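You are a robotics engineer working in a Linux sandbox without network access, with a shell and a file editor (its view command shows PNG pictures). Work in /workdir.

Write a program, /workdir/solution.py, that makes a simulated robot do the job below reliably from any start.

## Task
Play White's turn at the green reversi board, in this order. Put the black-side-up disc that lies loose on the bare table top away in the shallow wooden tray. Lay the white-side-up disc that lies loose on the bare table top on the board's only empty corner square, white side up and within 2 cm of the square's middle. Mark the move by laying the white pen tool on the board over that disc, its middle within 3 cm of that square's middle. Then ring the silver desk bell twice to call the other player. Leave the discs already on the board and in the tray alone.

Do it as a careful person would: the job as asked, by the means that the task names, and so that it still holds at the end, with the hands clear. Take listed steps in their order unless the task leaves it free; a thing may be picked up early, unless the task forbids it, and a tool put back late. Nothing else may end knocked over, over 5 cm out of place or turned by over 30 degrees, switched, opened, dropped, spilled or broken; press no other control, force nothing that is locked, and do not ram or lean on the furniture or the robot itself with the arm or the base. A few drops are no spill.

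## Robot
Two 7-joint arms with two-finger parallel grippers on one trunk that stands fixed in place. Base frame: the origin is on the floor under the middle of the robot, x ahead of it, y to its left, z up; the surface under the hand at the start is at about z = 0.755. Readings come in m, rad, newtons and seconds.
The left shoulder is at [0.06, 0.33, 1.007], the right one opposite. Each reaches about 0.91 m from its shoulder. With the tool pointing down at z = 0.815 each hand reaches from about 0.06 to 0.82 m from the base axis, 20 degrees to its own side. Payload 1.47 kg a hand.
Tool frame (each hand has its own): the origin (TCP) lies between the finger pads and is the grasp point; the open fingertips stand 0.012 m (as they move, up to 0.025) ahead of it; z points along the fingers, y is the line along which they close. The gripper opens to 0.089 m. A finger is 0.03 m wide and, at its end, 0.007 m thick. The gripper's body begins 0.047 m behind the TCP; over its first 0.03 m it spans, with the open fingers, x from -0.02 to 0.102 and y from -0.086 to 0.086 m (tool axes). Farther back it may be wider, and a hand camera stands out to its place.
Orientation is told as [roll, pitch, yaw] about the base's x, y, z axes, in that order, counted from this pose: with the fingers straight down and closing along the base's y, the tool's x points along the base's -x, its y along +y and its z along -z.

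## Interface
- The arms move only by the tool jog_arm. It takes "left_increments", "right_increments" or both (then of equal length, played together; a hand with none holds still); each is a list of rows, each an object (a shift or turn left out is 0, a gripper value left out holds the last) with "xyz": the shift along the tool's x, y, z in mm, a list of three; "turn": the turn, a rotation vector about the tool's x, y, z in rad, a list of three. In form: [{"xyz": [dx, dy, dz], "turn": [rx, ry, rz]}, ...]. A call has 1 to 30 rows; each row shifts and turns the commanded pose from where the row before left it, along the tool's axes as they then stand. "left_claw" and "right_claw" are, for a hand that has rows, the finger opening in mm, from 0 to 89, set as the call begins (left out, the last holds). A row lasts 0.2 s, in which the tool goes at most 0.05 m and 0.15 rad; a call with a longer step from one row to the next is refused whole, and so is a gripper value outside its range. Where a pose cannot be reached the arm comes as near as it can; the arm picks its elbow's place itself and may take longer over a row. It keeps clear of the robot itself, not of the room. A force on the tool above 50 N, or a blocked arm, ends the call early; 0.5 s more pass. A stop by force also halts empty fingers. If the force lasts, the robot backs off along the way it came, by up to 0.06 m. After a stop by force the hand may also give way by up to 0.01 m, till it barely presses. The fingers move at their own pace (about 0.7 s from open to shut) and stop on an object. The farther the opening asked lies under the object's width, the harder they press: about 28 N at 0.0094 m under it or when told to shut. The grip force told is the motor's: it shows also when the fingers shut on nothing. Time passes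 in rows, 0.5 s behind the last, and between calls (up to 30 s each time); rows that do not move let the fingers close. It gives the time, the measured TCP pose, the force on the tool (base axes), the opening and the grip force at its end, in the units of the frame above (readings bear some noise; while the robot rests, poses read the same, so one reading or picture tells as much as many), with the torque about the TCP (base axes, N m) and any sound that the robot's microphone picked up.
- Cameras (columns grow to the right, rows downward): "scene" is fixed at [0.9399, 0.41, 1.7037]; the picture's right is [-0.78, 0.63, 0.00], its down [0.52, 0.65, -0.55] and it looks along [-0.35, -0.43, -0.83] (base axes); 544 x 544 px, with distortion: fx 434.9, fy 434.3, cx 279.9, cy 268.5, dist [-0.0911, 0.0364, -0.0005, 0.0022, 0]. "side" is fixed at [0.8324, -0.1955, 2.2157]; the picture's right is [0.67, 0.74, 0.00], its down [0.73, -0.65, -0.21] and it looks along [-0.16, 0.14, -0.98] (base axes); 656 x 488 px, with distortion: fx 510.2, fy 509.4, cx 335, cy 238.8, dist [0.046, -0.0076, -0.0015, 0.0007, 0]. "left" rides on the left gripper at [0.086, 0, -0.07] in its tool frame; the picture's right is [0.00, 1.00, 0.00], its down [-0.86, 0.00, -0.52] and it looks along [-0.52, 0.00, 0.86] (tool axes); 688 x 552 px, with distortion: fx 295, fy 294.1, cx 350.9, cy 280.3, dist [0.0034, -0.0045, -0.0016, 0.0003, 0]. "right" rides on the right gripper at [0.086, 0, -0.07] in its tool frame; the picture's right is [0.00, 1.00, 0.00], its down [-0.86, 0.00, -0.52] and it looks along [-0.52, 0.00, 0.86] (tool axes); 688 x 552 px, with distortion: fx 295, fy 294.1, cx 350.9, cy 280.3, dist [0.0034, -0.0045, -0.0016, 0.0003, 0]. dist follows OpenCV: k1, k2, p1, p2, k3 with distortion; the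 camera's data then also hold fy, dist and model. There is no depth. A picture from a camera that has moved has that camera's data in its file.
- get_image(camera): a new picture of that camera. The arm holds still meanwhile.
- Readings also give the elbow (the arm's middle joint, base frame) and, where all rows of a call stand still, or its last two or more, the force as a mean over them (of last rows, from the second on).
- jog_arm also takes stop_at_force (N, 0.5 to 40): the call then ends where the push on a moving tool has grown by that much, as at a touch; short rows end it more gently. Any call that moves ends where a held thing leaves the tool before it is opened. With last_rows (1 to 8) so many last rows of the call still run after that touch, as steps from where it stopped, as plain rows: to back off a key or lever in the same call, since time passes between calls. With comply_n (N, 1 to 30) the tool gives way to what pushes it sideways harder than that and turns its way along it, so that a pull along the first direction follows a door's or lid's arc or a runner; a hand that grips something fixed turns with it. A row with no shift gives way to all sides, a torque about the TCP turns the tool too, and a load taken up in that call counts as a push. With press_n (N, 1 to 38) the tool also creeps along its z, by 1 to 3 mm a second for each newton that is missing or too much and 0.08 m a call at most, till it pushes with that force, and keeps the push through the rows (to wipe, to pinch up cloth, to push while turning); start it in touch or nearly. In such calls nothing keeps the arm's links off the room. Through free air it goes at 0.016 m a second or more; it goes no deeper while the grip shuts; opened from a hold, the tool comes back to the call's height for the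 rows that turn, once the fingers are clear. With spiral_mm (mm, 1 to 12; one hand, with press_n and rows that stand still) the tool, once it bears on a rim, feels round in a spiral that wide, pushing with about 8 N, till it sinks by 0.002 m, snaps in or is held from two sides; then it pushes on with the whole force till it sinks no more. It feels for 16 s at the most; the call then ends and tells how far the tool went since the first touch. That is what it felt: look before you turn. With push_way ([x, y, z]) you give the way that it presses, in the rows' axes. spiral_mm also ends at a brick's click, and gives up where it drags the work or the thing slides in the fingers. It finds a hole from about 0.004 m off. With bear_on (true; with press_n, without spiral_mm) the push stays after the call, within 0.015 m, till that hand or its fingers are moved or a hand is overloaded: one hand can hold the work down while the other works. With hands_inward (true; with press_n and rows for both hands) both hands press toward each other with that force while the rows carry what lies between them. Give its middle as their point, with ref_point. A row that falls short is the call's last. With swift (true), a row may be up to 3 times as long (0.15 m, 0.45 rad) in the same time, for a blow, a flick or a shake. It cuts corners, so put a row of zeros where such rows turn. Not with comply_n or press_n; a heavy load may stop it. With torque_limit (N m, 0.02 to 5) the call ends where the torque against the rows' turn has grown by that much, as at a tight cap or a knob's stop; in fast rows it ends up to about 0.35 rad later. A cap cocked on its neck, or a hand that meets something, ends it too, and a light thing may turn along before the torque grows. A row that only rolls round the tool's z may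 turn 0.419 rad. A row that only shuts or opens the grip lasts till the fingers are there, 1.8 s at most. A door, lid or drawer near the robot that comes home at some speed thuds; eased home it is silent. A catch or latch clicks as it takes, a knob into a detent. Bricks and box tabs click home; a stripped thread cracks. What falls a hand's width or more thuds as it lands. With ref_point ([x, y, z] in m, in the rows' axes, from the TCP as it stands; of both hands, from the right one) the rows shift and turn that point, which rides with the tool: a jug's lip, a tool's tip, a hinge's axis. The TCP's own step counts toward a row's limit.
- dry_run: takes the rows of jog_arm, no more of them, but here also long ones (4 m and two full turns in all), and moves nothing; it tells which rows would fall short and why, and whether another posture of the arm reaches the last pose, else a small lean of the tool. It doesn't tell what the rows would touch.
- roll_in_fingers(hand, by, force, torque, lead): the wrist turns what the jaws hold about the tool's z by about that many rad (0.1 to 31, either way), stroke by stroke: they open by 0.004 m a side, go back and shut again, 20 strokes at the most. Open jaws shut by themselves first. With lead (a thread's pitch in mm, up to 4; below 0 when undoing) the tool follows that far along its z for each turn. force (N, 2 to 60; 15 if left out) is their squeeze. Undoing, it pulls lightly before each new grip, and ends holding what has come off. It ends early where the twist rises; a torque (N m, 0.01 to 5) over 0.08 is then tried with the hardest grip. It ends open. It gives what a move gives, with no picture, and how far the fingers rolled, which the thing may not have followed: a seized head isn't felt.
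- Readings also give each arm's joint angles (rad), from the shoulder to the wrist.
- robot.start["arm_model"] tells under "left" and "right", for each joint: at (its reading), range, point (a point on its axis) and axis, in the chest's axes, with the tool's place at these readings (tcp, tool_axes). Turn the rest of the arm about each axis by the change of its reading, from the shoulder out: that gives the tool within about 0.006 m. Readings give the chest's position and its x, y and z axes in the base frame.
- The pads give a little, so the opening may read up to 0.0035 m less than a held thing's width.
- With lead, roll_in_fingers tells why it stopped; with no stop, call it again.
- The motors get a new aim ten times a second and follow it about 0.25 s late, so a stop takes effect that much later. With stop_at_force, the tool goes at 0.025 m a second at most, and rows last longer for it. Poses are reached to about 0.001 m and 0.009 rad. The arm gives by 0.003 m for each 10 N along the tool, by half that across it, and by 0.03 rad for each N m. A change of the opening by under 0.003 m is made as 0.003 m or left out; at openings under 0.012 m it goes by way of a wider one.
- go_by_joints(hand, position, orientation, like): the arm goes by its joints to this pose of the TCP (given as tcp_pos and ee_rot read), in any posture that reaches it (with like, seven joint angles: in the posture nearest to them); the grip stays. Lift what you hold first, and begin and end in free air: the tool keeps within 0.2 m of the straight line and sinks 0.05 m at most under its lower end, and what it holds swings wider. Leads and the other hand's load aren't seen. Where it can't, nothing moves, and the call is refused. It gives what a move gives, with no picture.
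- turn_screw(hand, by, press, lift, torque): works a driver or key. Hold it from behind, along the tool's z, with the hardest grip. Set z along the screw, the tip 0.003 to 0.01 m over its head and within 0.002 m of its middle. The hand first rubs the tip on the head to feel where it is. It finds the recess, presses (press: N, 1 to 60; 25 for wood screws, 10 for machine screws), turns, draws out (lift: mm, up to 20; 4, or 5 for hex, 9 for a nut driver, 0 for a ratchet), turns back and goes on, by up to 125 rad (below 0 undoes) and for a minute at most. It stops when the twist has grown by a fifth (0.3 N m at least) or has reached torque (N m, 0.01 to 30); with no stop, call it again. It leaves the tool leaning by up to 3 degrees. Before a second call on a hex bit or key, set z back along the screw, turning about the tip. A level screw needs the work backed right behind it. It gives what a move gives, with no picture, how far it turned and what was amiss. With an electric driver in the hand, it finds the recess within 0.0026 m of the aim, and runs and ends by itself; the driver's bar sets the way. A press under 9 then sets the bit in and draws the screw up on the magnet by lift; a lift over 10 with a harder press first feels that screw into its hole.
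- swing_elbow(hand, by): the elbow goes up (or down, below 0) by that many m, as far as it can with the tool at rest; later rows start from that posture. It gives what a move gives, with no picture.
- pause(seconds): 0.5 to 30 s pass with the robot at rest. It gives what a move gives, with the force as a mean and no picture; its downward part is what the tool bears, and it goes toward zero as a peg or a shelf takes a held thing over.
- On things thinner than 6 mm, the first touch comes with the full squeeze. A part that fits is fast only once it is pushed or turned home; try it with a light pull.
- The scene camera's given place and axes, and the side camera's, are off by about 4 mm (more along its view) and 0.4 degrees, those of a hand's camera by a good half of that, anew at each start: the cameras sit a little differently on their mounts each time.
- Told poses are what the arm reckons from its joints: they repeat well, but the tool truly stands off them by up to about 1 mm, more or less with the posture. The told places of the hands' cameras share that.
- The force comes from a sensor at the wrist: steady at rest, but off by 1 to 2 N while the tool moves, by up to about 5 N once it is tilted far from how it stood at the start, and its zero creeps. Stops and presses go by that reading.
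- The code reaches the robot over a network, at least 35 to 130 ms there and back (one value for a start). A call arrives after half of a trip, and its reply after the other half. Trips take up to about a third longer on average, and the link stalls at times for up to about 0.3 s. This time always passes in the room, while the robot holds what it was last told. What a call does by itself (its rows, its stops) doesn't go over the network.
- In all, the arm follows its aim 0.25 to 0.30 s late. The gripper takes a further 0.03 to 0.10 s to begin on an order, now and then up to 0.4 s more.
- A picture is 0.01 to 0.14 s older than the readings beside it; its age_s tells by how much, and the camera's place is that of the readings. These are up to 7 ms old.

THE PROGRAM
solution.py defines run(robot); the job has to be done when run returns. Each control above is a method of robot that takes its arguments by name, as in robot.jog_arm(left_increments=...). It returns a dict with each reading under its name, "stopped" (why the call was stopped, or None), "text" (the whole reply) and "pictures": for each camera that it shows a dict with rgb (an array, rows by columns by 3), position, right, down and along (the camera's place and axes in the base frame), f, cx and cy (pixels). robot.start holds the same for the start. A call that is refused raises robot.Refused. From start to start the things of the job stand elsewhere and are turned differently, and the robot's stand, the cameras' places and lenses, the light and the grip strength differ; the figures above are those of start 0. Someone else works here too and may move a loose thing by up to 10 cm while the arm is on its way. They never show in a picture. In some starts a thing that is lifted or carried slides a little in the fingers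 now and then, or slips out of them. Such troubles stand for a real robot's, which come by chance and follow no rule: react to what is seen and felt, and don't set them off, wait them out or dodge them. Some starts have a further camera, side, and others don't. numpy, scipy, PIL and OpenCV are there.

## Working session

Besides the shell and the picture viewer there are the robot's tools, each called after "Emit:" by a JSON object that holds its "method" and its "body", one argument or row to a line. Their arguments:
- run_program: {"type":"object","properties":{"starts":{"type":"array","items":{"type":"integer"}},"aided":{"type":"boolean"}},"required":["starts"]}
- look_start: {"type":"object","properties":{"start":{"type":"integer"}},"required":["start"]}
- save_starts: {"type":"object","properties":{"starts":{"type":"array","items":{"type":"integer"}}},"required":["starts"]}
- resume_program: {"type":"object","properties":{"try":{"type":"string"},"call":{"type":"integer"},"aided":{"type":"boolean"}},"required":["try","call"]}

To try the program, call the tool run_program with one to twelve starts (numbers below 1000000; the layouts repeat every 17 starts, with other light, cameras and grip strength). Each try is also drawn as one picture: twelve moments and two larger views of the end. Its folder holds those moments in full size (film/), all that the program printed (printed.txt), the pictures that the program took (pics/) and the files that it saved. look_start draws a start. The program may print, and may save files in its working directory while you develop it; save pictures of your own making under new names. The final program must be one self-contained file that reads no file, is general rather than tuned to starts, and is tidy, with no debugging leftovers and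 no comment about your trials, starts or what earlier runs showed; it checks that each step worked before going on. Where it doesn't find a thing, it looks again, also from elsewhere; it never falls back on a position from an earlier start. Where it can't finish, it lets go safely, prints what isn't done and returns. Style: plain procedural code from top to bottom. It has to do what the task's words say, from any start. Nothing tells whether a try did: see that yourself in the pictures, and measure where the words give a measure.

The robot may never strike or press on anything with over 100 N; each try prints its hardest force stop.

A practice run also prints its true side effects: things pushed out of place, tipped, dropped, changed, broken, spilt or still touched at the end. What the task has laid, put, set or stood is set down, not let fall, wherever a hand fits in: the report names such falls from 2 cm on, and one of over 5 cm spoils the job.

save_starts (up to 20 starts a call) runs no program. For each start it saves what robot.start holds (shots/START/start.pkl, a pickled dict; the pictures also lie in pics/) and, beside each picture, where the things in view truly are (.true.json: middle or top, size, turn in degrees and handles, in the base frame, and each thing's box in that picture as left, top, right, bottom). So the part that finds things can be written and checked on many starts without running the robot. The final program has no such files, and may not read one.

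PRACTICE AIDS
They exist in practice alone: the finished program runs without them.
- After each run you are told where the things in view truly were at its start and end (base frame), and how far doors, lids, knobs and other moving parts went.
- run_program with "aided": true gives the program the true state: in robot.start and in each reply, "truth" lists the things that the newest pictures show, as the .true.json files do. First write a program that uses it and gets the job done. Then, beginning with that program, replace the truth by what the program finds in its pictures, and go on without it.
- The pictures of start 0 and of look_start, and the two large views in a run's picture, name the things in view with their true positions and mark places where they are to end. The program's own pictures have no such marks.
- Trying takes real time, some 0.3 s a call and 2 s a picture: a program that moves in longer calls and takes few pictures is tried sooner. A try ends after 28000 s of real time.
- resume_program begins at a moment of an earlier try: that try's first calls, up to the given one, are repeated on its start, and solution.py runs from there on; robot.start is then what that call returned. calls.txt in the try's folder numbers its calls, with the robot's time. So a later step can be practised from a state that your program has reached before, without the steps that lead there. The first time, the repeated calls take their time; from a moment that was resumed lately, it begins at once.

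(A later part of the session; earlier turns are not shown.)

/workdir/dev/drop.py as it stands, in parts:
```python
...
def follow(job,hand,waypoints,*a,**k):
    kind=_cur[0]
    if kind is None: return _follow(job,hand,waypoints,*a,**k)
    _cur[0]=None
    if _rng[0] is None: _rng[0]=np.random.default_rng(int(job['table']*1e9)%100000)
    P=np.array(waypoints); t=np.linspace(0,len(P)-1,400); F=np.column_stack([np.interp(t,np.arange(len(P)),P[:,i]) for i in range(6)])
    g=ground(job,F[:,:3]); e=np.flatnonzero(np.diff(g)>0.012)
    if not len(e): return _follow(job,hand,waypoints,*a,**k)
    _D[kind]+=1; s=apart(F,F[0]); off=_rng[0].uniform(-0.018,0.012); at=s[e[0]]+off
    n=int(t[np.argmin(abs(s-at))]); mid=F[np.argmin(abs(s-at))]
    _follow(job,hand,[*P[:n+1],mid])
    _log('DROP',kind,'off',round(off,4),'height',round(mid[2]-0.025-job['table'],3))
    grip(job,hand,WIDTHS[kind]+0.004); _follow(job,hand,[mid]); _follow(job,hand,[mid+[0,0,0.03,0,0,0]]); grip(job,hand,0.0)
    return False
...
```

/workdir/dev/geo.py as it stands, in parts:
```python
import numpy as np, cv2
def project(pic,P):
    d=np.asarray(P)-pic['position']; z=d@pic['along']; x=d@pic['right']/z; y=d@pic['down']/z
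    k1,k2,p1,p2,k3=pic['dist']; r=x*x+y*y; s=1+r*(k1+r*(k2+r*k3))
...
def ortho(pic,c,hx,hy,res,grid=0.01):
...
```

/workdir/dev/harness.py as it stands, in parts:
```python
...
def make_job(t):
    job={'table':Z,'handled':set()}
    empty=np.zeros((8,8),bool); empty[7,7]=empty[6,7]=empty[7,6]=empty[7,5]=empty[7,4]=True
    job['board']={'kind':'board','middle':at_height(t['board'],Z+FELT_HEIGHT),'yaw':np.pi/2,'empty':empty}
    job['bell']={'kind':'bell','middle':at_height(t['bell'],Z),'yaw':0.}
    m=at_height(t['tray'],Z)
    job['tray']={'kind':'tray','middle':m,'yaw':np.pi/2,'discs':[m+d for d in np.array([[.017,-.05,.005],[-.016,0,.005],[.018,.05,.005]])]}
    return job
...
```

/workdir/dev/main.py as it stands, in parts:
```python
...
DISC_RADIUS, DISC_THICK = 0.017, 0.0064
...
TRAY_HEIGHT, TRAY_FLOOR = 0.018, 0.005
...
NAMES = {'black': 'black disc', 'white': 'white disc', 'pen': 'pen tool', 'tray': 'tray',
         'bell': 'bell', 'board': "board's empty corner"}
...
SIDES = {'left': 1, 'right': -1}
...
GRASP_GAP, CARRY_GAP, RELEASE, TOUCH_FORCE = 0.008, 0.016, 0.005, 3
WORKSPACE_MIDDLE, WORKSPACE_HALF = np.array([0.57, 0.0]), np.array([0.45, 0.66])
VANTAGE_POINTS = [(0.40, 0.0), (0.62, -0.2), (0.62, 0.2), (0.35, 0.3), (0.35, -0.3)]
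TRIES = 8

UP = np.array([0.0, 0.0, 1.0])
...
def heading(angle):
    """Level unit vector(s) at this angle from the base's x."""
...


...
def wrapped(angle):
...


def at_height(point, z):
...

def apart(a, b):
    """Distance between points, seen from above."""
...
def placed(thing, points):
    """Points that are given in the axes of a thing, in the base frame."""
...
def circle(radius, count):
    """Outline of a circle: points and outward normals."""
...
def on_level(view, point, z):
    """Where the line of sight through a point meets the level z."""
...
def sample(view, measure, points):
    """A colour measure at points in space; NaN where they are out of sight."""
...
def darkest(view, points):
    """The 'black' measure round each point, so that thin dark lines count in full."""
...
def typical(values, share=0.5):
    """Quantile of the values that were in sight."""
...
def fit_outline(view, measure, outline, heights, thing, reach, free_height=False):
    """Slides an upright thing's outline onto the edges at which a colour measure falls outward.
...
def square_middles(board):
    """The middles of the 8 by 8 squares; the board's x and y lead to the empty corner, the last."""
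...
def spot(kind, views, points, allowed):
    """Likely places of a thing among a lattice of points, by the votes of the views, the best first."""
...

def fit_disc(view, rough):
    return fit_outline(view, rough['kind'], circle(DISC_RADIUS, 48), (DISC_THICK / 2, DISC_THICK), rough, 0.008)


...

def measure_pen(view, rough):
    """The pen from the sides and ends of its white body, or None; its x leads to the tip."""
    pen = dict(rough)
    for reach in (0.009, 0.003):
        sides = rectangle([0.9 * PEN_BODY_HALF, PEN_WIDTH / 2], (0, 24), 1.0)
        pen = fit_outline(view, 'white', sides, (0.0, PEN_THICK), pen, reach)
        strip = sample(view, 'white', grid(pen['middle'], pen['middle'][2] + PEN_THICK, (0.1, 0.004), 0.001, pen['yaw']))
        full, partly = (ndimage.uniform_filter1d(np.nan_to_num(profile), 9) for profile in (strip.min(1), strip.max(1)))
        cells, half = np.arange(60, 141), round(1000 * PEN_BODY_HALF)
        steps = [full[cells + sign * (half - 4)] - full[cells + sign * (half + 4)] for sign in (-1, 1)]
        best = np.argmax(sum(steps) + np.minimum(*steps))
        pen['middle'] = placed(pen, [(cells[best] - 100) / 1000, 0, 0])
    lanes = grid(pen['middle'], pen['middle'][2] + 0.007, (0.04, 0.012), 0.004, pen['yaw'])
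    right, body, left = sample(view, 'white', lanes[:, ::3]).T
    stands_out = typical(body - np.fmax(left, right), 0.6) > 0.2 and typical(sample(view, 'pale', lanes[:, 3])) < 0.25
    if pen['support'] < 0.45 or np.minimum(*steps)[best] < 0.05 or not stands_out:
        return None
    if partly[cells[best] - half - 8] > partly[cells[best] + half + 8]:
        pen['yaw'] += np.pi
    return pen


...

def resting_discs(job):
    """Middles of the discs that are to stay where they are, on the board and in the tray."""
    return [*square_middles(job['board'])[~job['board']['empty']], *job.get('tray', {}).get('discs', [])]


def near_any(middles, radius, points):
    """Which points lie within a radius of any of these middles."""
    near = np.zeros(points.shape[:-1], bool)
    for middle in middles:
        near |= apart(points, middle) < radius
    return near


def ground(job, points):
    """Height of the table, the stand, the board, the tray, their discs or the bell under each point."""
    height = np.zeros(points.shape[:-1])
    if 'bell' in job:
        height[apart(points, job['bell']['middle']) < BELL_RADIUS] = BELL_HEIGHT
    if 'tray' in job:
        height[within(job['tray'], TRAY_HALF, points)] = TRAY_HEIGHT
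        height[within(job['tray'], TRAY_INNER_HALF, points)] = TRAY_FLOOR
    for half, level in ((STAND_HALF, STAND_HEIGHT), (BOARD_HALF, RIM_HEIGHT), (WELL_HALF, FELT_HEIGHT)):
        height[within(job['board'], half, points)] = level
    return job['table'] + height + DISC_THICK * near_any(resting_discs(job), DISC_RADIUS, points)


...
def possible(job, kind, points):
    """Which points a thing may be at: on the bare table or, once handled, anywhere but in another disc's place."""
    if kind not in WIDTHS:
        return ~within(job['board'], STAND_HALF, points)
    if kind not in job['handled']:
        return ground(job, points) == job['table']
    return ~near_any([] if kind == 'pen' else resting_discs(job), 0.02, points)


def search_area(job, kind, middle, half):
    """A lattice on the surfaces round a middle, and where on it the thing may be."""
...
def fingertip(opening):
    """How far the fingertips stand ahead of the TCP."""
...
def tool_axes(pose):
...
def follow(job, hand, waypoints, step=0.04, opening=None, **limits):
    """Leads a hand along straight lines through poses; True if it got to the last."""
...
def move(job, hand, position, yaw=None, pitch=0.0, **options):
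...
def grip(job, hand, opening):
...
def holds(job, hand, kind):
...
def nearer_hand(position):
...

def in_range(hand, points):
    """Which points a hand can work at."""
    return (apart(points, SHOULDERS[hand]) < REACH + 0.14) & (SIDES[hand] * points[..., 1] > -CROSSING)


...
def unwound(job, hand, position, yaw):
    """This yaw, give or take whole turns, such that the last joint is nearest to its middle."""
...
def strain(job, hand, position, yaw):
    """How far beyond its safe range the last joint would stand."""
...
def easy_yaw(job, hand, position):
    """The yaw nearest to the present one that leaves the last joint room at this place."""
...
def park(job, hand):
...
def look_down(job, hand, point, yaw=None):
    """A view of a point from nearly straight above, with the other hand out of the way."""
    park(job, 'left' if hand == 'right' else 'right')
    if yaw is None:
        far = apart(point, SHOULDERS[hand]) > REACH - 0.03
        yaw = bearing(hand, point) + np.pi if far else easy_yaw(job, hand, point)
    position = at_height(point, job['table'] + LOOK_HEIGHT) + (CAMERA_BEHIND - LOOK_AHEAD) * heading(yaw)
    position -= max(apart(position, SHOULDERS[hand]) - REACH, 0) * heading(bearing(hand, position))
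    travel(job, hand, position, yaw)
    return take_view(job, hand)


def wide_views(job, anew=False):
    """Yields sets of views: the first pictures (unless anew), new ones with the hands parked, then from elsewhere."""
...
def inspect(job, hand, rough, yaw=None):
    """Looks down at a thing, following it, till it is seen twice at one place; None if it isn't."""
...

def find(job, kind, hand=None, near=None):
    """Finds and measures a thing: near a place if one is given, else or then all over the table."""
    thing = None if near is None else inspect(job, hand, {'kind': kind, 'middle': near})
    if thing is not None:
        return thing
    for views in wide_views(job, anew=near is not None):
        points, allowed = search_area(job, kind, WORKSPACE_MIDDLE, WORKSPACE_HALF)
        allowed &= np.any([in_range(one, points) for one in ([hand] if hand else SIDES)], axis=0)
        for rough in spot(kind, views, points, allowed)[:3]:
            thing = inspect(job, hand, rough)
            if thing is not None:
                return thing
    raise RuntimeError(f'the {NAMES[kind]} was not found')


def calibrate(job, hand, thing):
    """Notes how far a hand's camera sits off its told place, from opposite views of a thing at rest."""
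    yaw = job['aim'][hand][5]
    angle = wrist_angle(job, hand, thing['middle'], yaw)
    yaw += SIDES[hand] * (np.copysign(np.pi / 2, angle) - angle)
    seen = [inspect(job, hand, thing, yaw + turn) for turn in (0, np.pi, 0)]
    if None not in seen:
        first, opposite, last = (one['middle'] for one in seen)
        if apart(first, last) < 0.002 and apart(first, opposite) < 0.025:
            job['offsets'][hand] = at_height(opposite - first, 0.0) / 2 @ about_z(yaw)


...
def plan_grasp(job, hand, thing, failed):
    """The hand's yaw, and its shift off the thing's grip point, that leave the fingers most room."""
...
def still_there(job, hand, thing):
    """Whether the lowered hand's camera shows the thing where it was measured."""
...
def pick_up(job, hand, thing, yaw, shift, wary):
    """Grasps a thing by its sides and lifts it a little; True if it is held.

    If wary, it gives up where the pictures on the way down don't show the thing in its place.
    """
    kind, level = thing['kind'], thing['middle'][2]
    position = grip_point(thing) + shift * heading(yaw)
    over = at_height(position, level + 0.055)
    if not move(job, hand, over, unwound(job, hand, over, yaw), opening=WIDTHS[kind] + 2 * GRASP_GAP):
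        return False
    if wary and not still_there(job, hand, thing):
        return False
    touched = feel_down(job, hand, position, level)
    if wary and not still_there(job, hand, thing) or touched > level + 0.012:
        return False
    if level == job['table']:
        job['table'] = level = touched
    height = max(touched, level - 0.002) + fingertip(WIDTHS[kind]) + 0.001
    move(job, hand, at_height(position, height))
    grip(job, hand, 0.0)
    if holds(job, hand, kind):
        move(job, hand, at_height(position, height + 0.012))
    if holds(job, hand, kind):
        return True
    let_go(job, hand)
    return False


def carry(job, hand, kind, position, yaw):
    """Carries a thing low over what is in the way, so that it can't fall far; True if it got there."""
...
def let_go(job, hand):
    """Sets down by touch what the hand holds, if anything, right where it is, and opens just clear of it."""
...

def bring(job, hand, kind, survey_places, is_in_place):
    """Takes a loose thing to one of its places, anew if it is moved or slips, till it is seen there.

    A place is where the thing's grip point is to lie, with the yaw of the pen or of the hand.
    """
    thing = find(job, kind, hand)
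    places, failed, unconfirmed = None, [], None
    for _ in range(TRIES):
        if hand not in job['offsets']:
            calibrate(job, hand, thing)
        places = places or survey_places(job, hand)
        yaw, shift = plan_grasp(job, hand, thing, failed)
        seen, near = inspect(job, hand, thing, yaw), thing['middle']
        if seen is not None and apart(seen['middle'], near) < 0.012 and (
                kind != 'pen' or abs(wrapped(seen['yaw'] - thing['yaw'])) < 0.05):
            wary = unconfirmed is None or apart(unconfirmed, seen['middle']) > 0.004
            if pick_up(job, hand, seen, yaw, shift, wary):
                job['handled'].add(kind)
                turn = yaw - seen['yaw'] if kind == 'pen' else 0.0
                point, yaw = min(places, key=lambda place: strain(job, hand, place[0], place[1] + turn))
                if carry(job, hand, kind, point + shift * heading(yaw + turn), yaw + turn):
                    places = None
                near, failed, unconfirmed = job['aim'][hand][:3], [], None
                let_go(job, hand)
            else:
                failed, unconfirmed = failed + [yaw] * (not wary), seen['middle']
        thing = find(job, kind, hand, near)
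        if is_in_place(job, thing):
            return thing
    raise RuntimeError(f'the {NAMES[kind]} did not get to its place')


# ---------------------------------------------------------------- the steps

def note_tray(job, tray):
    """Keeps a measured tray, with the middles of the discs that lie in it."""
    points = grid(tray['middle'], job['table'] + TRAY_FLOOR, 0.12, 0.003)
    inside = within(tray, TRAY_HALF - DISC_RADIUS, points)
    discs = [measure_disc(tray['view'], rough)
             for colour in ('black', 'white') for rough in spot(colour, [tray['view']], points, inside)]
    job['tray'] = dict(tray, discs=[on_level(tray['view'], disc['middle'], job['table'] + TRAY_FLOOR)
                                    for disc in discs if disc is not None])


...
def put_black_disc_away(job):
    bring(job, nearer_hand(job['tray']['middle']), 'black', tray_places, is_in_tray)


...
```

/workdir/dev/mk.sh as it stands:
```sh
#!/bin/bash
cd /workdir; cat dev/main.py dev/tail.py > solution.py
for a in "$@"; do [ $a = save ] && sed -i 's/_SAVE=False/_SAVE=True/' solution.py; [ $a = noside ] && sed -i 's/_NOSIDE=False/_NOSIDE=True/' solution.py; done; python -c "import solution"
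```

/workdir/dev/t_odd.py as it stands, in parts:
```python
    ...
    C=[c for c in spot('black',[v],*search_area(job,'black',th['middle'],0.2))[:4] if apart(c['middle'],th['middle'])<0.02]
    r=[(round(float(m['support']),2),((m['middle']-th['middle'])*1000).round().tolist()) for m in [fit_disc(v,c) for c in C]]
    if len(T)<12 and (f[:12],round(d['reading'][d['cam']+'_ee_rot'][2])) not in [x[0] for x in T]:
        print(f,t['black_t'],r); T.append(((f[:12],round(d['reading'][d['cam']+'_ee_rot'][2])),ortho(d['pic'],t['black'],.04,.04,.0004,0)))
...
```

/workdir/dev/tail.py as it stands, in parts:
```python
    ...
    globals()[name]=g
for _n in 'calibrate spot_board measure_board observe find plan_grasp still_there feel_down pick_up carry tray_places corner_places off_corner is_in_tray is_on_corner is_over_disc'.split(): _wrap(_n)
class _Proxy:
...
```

View /workdir/v.png

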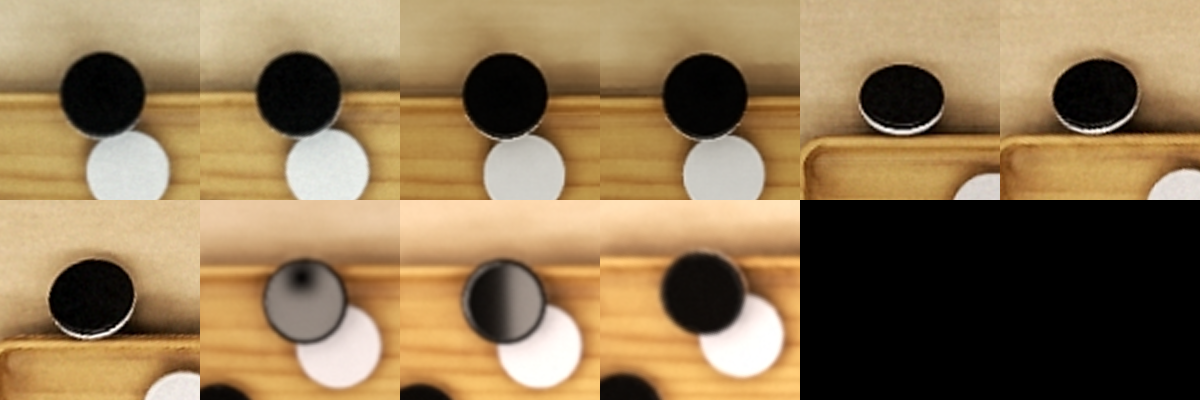

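```bash
cd /workdir/dev && cp main.py main_v2.py && python - <<'E'
s=open('main.py').read()
def rep(a,b,n=1):
    global s
    assert s.count(a)==n,(a,s.count(a))
    s=s.replace(a,b)
a=s.index('def fit_disc'); b=s.index('def measure_pen')
s=s[:a]+'''def fit_disc(view, rough, squash=1.0):
    """Fits a disc's face, as a circle or squashed along the disc's x."""
    points, normals = circle(DISC_RADIUS, 48)
    normals = normals / [squash, 1, 1]
    outline = points * [squash, 1, 1], normals / np.linalg.norm(normals, axis=1, keepdims=True)
    return dict(fit_outline(view, rough['kind'], outline, (DISC_THICK / 2, DISC_THICK), rough, 0.008), squash=squash)


def measure_disc(view, rough):
    """The disc from its outline, an oval if it leans, or None if no disc with that side up is there."""
    disc = fit_disc(view, rough)
    if disc['support'] < 0.62:
        ovals = [fit_disc(view, dict(rough, yaw=yaw), 0.78) for yaw in np.arange(4) * np.pi / 4]
        disc = max(ovals, key=lambda oval: oval['support'])
        if disc['support'] < 0.8:
            return None
    ring = circle(1.0, 24)[0] * [disc['squash'], 1, 1]
    edge, face = (placed(disc, radius * ring + DISC_THICK * UP) for radius in (DISC_RADIUS - 0.0015, 0.012))
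    if rough['kind'] == 'black':
        return disc if typical(darkest(view, edge), 0.4) > 0.65 else None
    return disc if typical(sample(view, 'white', face), 0.2) > 0.4 else None


'''+s[b:]
a=s.index('def resting_discs'); b=s.index('def ground')
s=s[:a]+'''def resting_discs(job):
    """The discs that are to stay where they are, on the board and in the tray."""
    on_board = [{'kind': 'played', 'middle': middle} for middle in square_middles(job['board'])[~job['board']['empty']]]
    return on_board + job.get('tray', {}).get('discs', [])


def near_any(things, radius, points):
    """Which points lie within a radius of any of these things' middles."""
    near = np.zeros(points.shape[:-1], bool)
    for thing in things:
        near |= apart(points, thing['middle']) < radius
    return near


'''+s[b:]
rep("""    return ~near_any([] if kind == 'pen' else resting_discs(job), 0.02, points)
""","""    alike = {'black': ('played', 'black'), 'white': ('played', 'black', 'white'), 'pen': ()}[kind]
    return ~near_any([disc for disc in resting_discs(job) if disc['kind'] in alike], 0.02, points)
""")
rep("anywhere but in another disc's place.","anywhere but where a like disc rests.")
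rep('''    job['tray'] = dict(tray, discs=[on_level(tray['view'], disc['middle'], job['table'] + TRAY_FLOOR)
                                    for disc in discs if disc is not None])
''','''    job['tray'] = dict(tray, discs=[disc for disc in discs if disc is not None])
''')
a=s.index('def find(job'); b=s.index('def calibrate')
s=s[:a]+'''def find(job, kind, hand=None, near=None):
    """Finds and measures a thing: near a place if one is given, else or then all over the table.

    The white disc, once handled, is also looked for with its black side up.
    """
    for rough in likely_places(job, [kind, 'black'] if kind == 'white' and kind in job['handled'] else [kind], hand, near):
        thing = inspect(job, hand, rough)
        if thing is not None:
            return thing
    raise RuntimeError(f'the {NAMES[kind]} was not found')


'''+s[b:]
rep('''def find(job''','''def likely_places(job, kinds, hand, near):
    """Yields rough things to inspect, the likeliest first, looking farther afield as it goes on."""
    if near is not None:
        yield from ({'kind': kind, 'middle': near} for kind in kinds)
    for views in wide_views(job, anew=near is not None):
        for kind in kinds:
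            points, allowed = search_area(job, kind, WORKSPACE_MIDDLE, WORKSPACE_HALF)
            allowed &= np.any([in_range(one, points) for one in ([hand] if hand else SIDES)], axis=0)
            yield from spot(kind, views, points, allowed)[:3]


def find(job''')
rep('''    if wary and not still_there(job, hand, thing) or touched > level + 0.012:
        return False
    if level == job['table']:
        job['table'] = level = touched
''','''    if touched > level + (0.012 if wary else TRAY_HEIGHT + 0.006) or wary and not still_there(job, hand, thing):
        return False
    if level == job['table'] and wary and kind not in job['handled']:
        job['table'] = level = touched
''')
rep('''def bring(job''','''def facing(job, hand, gap):
    """The pose of a hand that points at the other one, with its fingertips that far from the meeting place."""
    side = SIDES[hand]
    position = at_height(MEETING_PLACE, job['table'] + MEETING_HEIGHT)
    position[1] += side * (fingertip(2 * DISC_RADIUS) + gap)
    return np.array([*position, side * np.pi / 2, side * np.pi / 4, unwound(job, hand, position, np.pi)])


def turn_over(job, giver, shift, point):
    """Passes a held disc to the other hand, which so has its other side up, and sets it down at a point."""
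    taker = other_hand(giver)
    poses = {hand: [facing(job, hand, gap) for gap in (0.12, -0.003)] for hand in SIDES}
    for hand in (giver, taker):
        poses[hand].insert(0, poses[hand][0] * [1, 1, 1, 0, 0, 1])
    poses[giver][-1][:3] -= shift * tool_axes(poses[giver][-1])[:, 0]
    move(job, giver, at_height(job['aim'][giver], poses[giver][0][2]))
    if follow(job, giver, poses[giver]) and follow(job, taker, poses[taker][:-1], opening=2 * (DISC_RADIUS + GRASP_GAP)):
        if follow(job, taker, poses[taker][-1:], step=0.005, stop_at_force=2 * TOUCH_FORCE):
            grip(job, taker, 0.0)
    keeper = taker if holds(job, taker, 'white') else giver
    grip(job, other_hand(keeper), 2 * (DISC_RADIUS + GRASP_GAP))
    follow(job, other_hand(keeper), poses[other_hand(keeper)][1::-1])
    park(job, other_hand(keeper))
    follow(job, keeper, poses[keeper][1::-1])
    carry(job, keeper, 'white', point, easy_yaw(job, keeper, point))
    let_go(job, keeper)


def bring(job''')
rep('''def in_range(''','''def other_hand(hand):
    return 'left' if hand == 'right' else 'right'


def in_range(''')
rep("park(job, 'left' if hand == 'right' else 'right')","park(job, other_hand(hand))",2)
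rep("TRIES = 8\n","MEETING_PLACE, MEETING_HEIGHT = (0.40, 0.0), 0.18\nTRIES = 8\n")
a=s.index("    thing = find(job, kind, hand)\n"); b=s.index("    raise RuntimeError(f'the {NAMES[kind]} did not get")
s=s[:a]+'''    thing = find(job, kind, hand)
    first_place, places, failed, unconfirmed = thing['middle'], None, [], None
    for _ in range(TRIES):
        if hand not in job['offsets']:
            calibrate(job, hand, thing)
        places = places or survey_places(job, hand)
        yaw, shift = plan_grasp(job, hand, thing, failed)
        seen, near = inspect(job, hand, thing, yaw), thing['middle']
        if seen is not None and apart(seen['middle'], near) < 0.012 and (
                kind != 'pen' or abs(wrapped(seen['yaw'] - thing['yaw'])) < 0.05):
            wary = unconfirmed is None or apart(unconfirmed, seen['middle']) > 0.004
            if not pick_up(job, hand, seen, yaw, shift, wary):
                failed, unconfirmed = failed + [yaw] * (not wary), seen['middle']
            elif seen['kind'] != kind:
                turn_over(job, hand, shift, first_place)
                near, failed, unconfirmed = first_place, [], None
            else:
                job['handled'].add(kind)
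                turn = yaw - seen['yaw'] if kind == 'pen' else 0.0
                point, yaw = min(places, key=lambda place: strain(job, hand, place[0], place[1] + turn))
                if carry(job, hand, kind, point + shift * heading(yaw + turn), yaw + turn):
                    places = None
                near, failed, unconfirmed = job['aim'][hand][:3], [], None
                let_go(job, hand)
        thing = find(job, kind, hand, near)
        if thing['kind'] == kind and is_in_place(job, thing):
            return thing
'''+s[b:]
rep('''    bring(job, nearer_hand(job['tray']['middle']), 'black', tray_places, is_in_tray)
''','''    disc = bring(job, nearer_hand(job['tray']['middle']), 'black', tray_places, is_in_tray)
    job['tray']['discs'].append(disc)
''')
open('main.py','w').write(s)
h=open('harness.py').read()
h=h.replace("'discs':[m+d for d in np.array([[.017,-.05,.005],[-.016,0,.005],[.018,.05,.005]])]","'discs':[{'kind':k,'middle':m+d} for k,d in zip(('black','white','white'),np.array([[.017,-.05,.005],[-.016,0,.005],[.018,.05,.005]]))]")
open('harness.py','w').write(h)
t=open('t_odd.py').read()
t=t.replace("r=[(round(float(m['support']),2),","r=[m and (round(float(m['support']),2),m['squash'],").replace("fit_disc(v,c)","measure_disc(v,c)").replace("round(d['reading'][d['cam']+'_ee_rot'][2])","round(3*d['reading'][d['cam']+'_ee_rot'][2])").replace("len(T)<12","len(T)<24")
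open('t_odd.py','w').write(t)
E
python t_odd.py '015_start12[16]'; python t_fp.py '01[34]_*' black white
```

```text
015_start121/p23_x_left.pkl 32 [(1.0, 0.78, [-3.0, 1.0, -8.0])]
015_start121/p34_x_left.pkl 32 [(1.0, 0.78, [-3.0, -3.0, -8.0])]
015_start121/p46_x_left.pkl 32 [(0.73, 1.0, [-2.0, -5.0, -8.0])]
015_start126/p22_x_left.pkl 13 [None]
015_start126/p27_x_left.pkl 13 [(0.73, 1.0, [-1.0, 2.0, -10.0])]
015_start126/p31_x_left.pkl 13 [None]
015_start126/p35_x_left.pkl 13 [(1.0, 1.0, [-3.0, -1.0, -10.0])]
('FP', 'white') 1 [0.67 0.67 0.67 0.67]
('TP', 'black') 68 [1. 1. 1. 1.]
('TP', 'black+') 16 [0.71 0.76 0.83 0.9 ]
('TP', 'white') 70 [1. 1. 1. 1.]
('TP', 'white+') 17 [0.79 0.86 1.   1.  ]
```

```bash
cd /workdir/dev && sed -i "s/    if disc\['support'\] < 0.62:/    if disc['support'] < (0.62 if rough['kind'] == 'black' else 0.72):/" main.py && sed -i "s/np.random.default_rng(int(job\['table'\]\*1e9)%100000)/np.random.default_rng(int(abs(job['board']['middle'][0])*1e9)%100000)/; s/off=_rng\[0\].uniform(-0.018,0.012)/off=_rng[0].uniform(*_OFF[kind])/; /^_NDROP/d" drop.py && sed -i "s/'calibrate spot_board/'turn_over calibrate spot_board/" tail.py && cat > mkdrop.sh <<'E'
#!/bin/bash
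cd /workdir/dev; ./mk.sh save; cat drop.py >> ../solution.py; echo "_NDROP=$1; _OFF=$2" >> ../solution.py; cd ..; python -c "import solution"
E
chmod +x mkdrop.sh; ./mkdrop.sh "{'black':0,'white':1,'pen':0}" "{'white':(-0.012,-0.009)}"
```

```text
(no output)
```

Emit:
{"method": "run_program", "body": {
  "starts": [122,124],
  "aided": true
}}

```text
start 122: the program ran to its end; ended at 271 s after 184 calls; force stops 0; side effects: none; picture: runs/016_start122/film.png
truly, at the start (base frame, m): reversi disc middle [0.312, 0.094, 0.728], turned 158.0 degrees; disc tray top [0.545, 0.15, 0.729], turned -90.0 degrees; reversi disc middle [0.39, 0.0, 0.728], turned -90.0 degrees; board square a eight top [0.603, -0.103, 0.778], turned -90.0 degrees; pen tool middle [0.294, -0.071, 0.73], turned -90.0 degrees; reversi board middle [0.75, -0.25, 0.769], turned -90.0 degrees; bell plunger middle [0.74, 0.12, 0.783], slid to -0.0 (shut 0.0, open 0.005); reversi disc middle [0.602, -0.189, 0.781], turned 78.0 degrees; reversi disc middle [0.601, -0.228, 0.781], turned -171.0 degrees; reversi disc middle [0.604, -0.271, 0.781], turned -60.0 degrees; reversi disc middle [0.645, -0.143, 0.781], turned 179.0 degrees; reversi disc middle [0.643, -0.187, 0.781], turned -70.0 degrees; reversi disc middle [0.644, -0.23, 0.781], turned 41.0 degrees; reversi disc middle [0.529, 0.15, 0.733], turned -40.0 degrees; reversi disc middle [0.601, -0.313, 0.781], turned -23.0 degrees; reversi disc middle [0.645, -0.269, 0.781], turned 115.0 degrees
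truly, at the end (base frame, m): reversi disc middle [0.567, 0.15, 0.733], turned 157.0 degrees; disc tray top [0.545, 0.15, 0.729], turned -90.0 degrees; reversi disc middle [0.61, -0.105, 0.781], turned -91.0 degrees; board square a eight top [0.603, -0.103, 0.778], turned -90.0 degrees; pen tool middle [0.608, -0.098, 0.79], turned -90.0 degrees; reversi board middle [0.75, -0.25, 0.769], turned -90.0 degrees; bell plunger middle [0.741, 0.12, 0.783], slid to -0.0 (shut 0.0, open 0.005); hand gel cap middle [0.508, -0.63, 0.805], turned -70.0 degrees; hand gel bottle middle [0.508, -0.63, 0.764], turned -70.0 degrees; tablet middle [0.608, -0.657, 0.801], turned -118.0 degrees; reversi disc middle [0.605, -0.399, 0.781], turned 88.0 degrees; reversi disc middle [0.603, -0.354, 0.781], turned 51.0 degrees; tablet stand middle [0.608, -0.657, 0.775], turned -118.0 degrees; reversi disc middle [0.646, -0.4, 0.781], turned -77.0 degrees; reversi disc middle [0.601, -0.313, 0.781], turned -23.0 degrees; reversi disc middle [0.645, -0.357, 0.781], turned 14.0 degrees
truly, parts that move: bell plunger slides from 0 (shut) to 5 (open) mm: -0 at the start, -0 to 5 on the way, -0 at the end; zero key slides from 0 (shut) to 2 (open) mm: -0 at the start, -0 to -0 on the way, -0 at the end; count key slides from 0 (shut) to 3 (open) mm: -0 at the start, -0 to -0 on the way, -0 at the end
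White's turn is played.

start 124: the program ran to its end; ended at 416 s after 263 calls; force stops 0; side effects: none; picture: runs/016_start124/film.png
truly, at the start (base frame, m): reversi disc middle [0.448, 0.172, 0.728], turned -108.0 degrees; disc tray top [0.595, 0.2, 0.729], turned -90.0 degrees; reversi disc middle [0.443, 0.027, 0.728], turned -19.0 degrees; board square a eight top [0.653, -0.053, 0.778], turned -90.0 degrees; pen tool middle [0.372, -0.011, 0.73], turned -90.0 degrees; reversi board middle [0.8, -0.2, 0.769], turned -90.0 degrees; bell plunger middle [0.79, 0.17, 0.783], slid to -0.0 (shut 0.0, open 0.005); reversi disc middle [0.652, -0.139, 0.781], turned 78.0 degrees; reversi disc middle [0.651, -0.178, 0.781], turned -171.0 degrees; reversi disc middle [0.654, -0.221, 0.781], turned -60.0 degrees; reversi disc middle [0.651, -0.263, 0.781], turned -23.0 degrees; reversi disc middle [0.693, -0.137, 0.781], turned -70.0 degrees; reversi disc middle [0.694, -0.18, 0.781], turned 41.0 degrees; reversi disc middle [0.695, -0.093, 0.781], turned 179.0 degrees; reversi disc middle [0.695, -0.219, 0.781], turned 115.0 degrees; reversi disc middle [0.653, -0.304, 0.781], turned 51.0 degrees
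truly, at the end (base frame, m): reversi disc middle [0.617, 0.199, 0.733], turned -109.0 degrees; disc tray top [0.595, 0.2, 0.729], turned -90.0 degrees; reversi disc middle [0.66, -0.053, 0.781], turned 157.0 degrees; board square a eight top [0.653, -0.053, 0.778], turned -90.0 degrees; pen tool middle [0.372, -0.011, 0.73], turned -90.0 degrees; reversi board middle [0.8, -0.2, 0.769], turned -90.0 degrees; bell plunger middle [0.79, 0.17, 0.783], slid to -0.0 (shut 0.0, open 0.005); hand gel cap middle [0.558, -0.58, 0.805], turned -70.0 degrees; hand gel bottle middle [0.558, -0.58, 0.764], turned -70.0 degrees; tablet middle [0.658, -0.607, 0.801], turned -118.0 degrees; black clock key middle [0.402, -0.846, 0.779], slid to -0.0 (shut 0.0, open 0.004); tablet stand middle [0.658, -0.607, 0.775], turned -118.0 degrees; reversi disc middle [0.655, -0.349, 0.781], turned 88.0 degrees; reversi disc middle [0.653, -0.304, 0.781], turned 51.0 degrees; reversi disc middle [0.696, -0.35, 0.781], turned -77.0 degrees
truly, parts that move: bell plunger slides from 0 (shut) to 5 (open) mm: -0 at the start, -0 to -0 on the way, -0 at the end; black clock key slides from 0 (shut) to 4 (open) mm: -0 at the start, -0 to -0 on the way, -0 at the end; zero key slides from 0 (shut) to 2 (open) mm: -0 at the start, -0 to -0 on the way, -0 at the end; count key slides from 0 (shut) to 3 (open) mm: -0 at the start, -0 to -0 on the way, -0 at the end; clock power switch slides from 0 (shut) to 18 (open) mm: 0 at the start, 0 to 0 on the way, 0 at the end; clock pause key slides from 0 (shut) to 2 (open) mm: -0 at the start, -0 to -0 on the way, -0 at the end; tablet volume plus key slides from 0 (shut) to 1 (open) mm: -0 at the start, -0 to -0 on the way, -0 at the end; tablet volume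 minus key slides from 0 (shut) to 1 (open) mm: -0 at the start, -0 to -0 on the way, -0 at the end
Stopped: the white disc was not found. Not done: lay the white disc on the empty corner; lay the pen tool over the white disc; ring the bell twice.
```

```bash
cd /workdir; ls; ls runs | tail -20; cat runs/016_start124/log.txt | tail -80
```

```text
dev
m0.png
m1.png
m2.png
pics
runs
shots
solution.py
start0
summ.py
v.png
013_start105
013_start107
013_start109
013_start112
013_start113
013_start114
014_start115
014_start116
014_start117
014_start118
015_start119
015_start120
015_start121
015_start122
015_start123
015_start124
015_start125
015_start126
016_start122
016_start124
 319.2    pic 80 left
 322.5    jog left 11 [0.3409, 0.5194, 0.9796] [0.002, -0.002, -1.374] w 0.0889 g 0.0 q7 0.96  
 326.8    jog right 14 [0.6385, -0.0707, 0.9451] [0.0, 0.002, -2.72] w 0.0886 g 0.1 q7 -0.028  
 326.8    pic 81 right
 326.8 observe . . <white [0.663, -0.06, 0.7778] yaw=0.000 s=0.00> -> None
 328.7    jog right 4 [0.6039, 0.0777, 0.9442] [-0.002, 0.002, -2.499] w 0.0886 g 0.0 q7 0.002  
 328.7    pic 82 right
 328.7 observe . . <white [0.636, 0.102, 0.7243] yaw=0.000 s=0.00> -> <white [0.6598, -0.0577, 0.7778] yaw=-0.000 s=1.00>
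 330.4    jog right 4 [0.6353, -0.0676, 0.9452] [-0.002, 0.006, -2.714] w 0.0886 g 0.0 q7 -0.019  
 330.4    pic 83 right
 330.4 observe . . <white [0.6598, -0.0577, 0.7778] yaw=-0.000 s=1.00> -> None
 331.8    jog right 2 [0.5788, -0.0177, 0.9437] [0.004, 0.003, -2.716] w 0.0886 g 0.0 q7 0.108  
 331.8    pic 84 right
 331.8 observe . . <white [0.603, -0.006, 0.7553] yaw=0.000 s=0.00> -> <white [0.6597, -0.0558, 0.7778] yaw=-0.000 s=1.00>
 333.1    jog right 2 [0.6367, -0.0666, 0.9442] [0.0, 0.001, -2.714] w 0.0886 g 0.0 q7 -0.016  
 333.1    pic 85 right
 333.1 observe . . <white [0.6597, -0.0558, 0.7778] yaw=-0.000 s=1.00> -> None
 336.4    jog right 6 [0.533, 0.1108, 0.9444] [-0.002, -0.002, -2.389] w 0.0886 g 0.0 q7 0.021  
 336.4    pic 86 right
 336.4 observe . . <black [0.552, 0.129, 0.7423] yaw=0.000 s=0.00> -> None
 338.0    jog right 2 [0.5202, 0.1697, 0.9439] [-0.004, -0.003, -2.316] w 0.0886 g 0.0 q7 0.026  
 338.0    pic 87 right
 338.0 observe . . <black [0.546, 0.198, 0.7243] yaw=0.000 s=0.00> -> None
 340.1    jog right 6 [0.6481, -0.0291, 0.9439] [-0.003, -0.004, -2.669] w 0.0886 g 0.1 q7 -0.002  
 340.1    pic 88 right
 340.1 observe . . <black [0.672, -0.018, 0.7838] yaw=0.000 s=0.00> -> None
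 344.8    jog right 15 [0.3414, -0.5206, 0.9798] [0.0, -0.001, -2.67] w 0.0886 g 0.1 q7 -0.813  
 351.3    jog left 29 [0.3505, 0.2992, 1.0231] [-0.002, -0.005, 1.04] w 0.0889 g 0.1 q7 -2.382  
 351.3    pic 89 left
 355.1    jog left 15 [0.3504, 0.2998, 1.0233] [-0.003, 0.0, 3.04] w 0.0889 g 0.1 q7 -0.731  
 355.1    pic 90 left
 358.9    jog left 15 [0.3506, 0.2995, 1.0238] [0.005, 0.002, -1.245] w 0.0889 g 0.2 q7 0.946  
 358.9    pic 91 left
 361.1    jog left 6 [0.3394, 0.5195, 0.9792] [0.0, -0.002, -1.248] w 0.0889 g 0.1 q7 0.492  
 365.5    jog right 14 [0.6444, -0.071, 0.9455] [-0.003, 0.0, -2.725] w 0.0886 g 0.1 q7 -0.017  
 365.5    pic 92 right
 365.5 observe . . <white [0.669, -0.06, 0.7778] yaw=0.000 s=0.00> -> None
 369.1    jog right 12 [0.3313, 0.0781, 0.9443] [0.0, 0.0, -2.723] w 0.0886 g 0.1 q7 0.579  
 369.1    pic 93 right
 369.1 observe . . <white [0.246, 0.141, 0.7243] yaw=0.000 s=0.00> -> None
 371.9    jog right 6 [0.5274, 0.023, 0.9447] [0.0, 0.0, -2.723] w 0.0886 g 0.0 q7 0.227  
 371.9    pic 94 right
 371.9 observe . . <white [0.552, 0.033, 0.7553] yaw=0.000 s=0.00> -> <white [0.661, -0.0565, 0.7778] yaw=0.000 s=1.00>
 373.7    jog right 4 [0.6368, -0.0669, 0.945] [0.002, 0.0, -2.717] w 0.0886 g 0.0 q7 -0.01  
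 373.7    pic 95 right
 373.7 observe . . <white [0.661, -0.0565, 0.7778] yaw=0.000 s=1.00> -> None
 377.3    jog right 8 [0.3455, 0.0314, 0.945] [0.002, 0.002, -2.717] w 0.0886 g 0.0 q7 0.48  
 377.3    pic 96 right
 377.3 observe . . <black [0.369, 0.042, 0.7243] yaw=0.000 s=0.00> -> None
 379.6    jog right 6 [0.5276, 0.1379, 0.944] [-0.002, -0.005, -2.354] w 0.0886 g 0.0 q7 0.042  
 379.6    pic 97 right
 379.6 observe . . <black [0.546, 0.156, 0.7243] yaw=0.000 s=0.00> -> None
 381.2    jog right 3 [0.5096, 0.0239, 0.9444] [0.0, -0.002, -2.358] w 0.0886 g 0.0 q7 -0.082  
 381.2    pic 98 right
 381.2 observe . . <black [0.528, 0.042, 0.7243] yaw=0.000 s=0.00> -> None
 386.0    jog right 20 [0.35, -0.3, 1.0239] [-0.004, -0.004, 1.245] w 0.0886 g 0.1 q7 2.03  
 386.0    pic 99 right
 389.9    jog right 15 [0.3505, -0.2999, 1.0243] [-0.001, 0.0, -3.037] w 0.0886 g 0.0 q7 0.279  
 389.9    pic 100 right
 393.7    jog right 15 [0.3506, -0.3004, 1.024] [0.0, 0.005, -1.032] w 0.0886 g 0.0 q7 -1.391  
 393.7    pic 101 right
 396.8    jog right 10 [0.7207, -0.3487, 0.9438] [-0.002, 0.0, -1.033] w 0.0886 g 0.0 q7 -1.792  
 396.8    pic 102 right
 396.8 observe . . <white [0.708, -0.327, 0.7778] yaw=0.000 s=0.00> -> None
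 401.0    jog right 16 [0.7271, -0.3212, 0.9437] [0.005, -0.002, -3.133] w 0.0886 g 0.1 q7 0.258  
 401.0    pic 103 right
 401.0 observe . . <white [0.753, -0.321, 0.7778] yaw=0.000 s=0.00> -> None
 403.8    jog right 9 [0.574, -0.6148, 0.9443] [0.0, -0.001, -3.129] w 0.0886 g 0.1 q7 -0.22  
 403.8    pic 104 right
 403.8 observe . . <white [0.6, -0.615, 0.7243] yaw=0.000 s=0.00> -> None
 407.3    jog right 12 [0.7225, -0.1791, 0.9441] [0.005, -0.002, -2.925] w 0.0886 g 0.1 q7 0.248  
 407.3    pic 105 right
 407.3 observe . . <black [0.795, -0.162, 0.7778] yaw=0.000 s=0.00> -> None
 410.6    jog right 11 [0.3423, -0.0524, 0.9441] [-0.004, 0.0, -2.918] w 0.0886 g 0.1 q7 0.145  
 410.6    pic 106 right
 410.6 observe . . <black [0.369, -0.045, 0.7243] yaw=0.000 s=0.00> -> None
 413.5    jog right 10 [0.2173, -0.3899, 0.9438] [-0.007, 0.004, -2.915] w 0.0886 g 0.1 q7 -0.963  
 413.5    pic 107 right
 413.5 observe . . <black [0.243, -0.384, 0.7243] yaw=0.000 s=0.00> -> None
 416.1    jog right 5 [0.3398, -0.52, 0.9803] [-0.002, -0.001, -2.917] w 0.0886 g 0.0 q7 -1.044  
```

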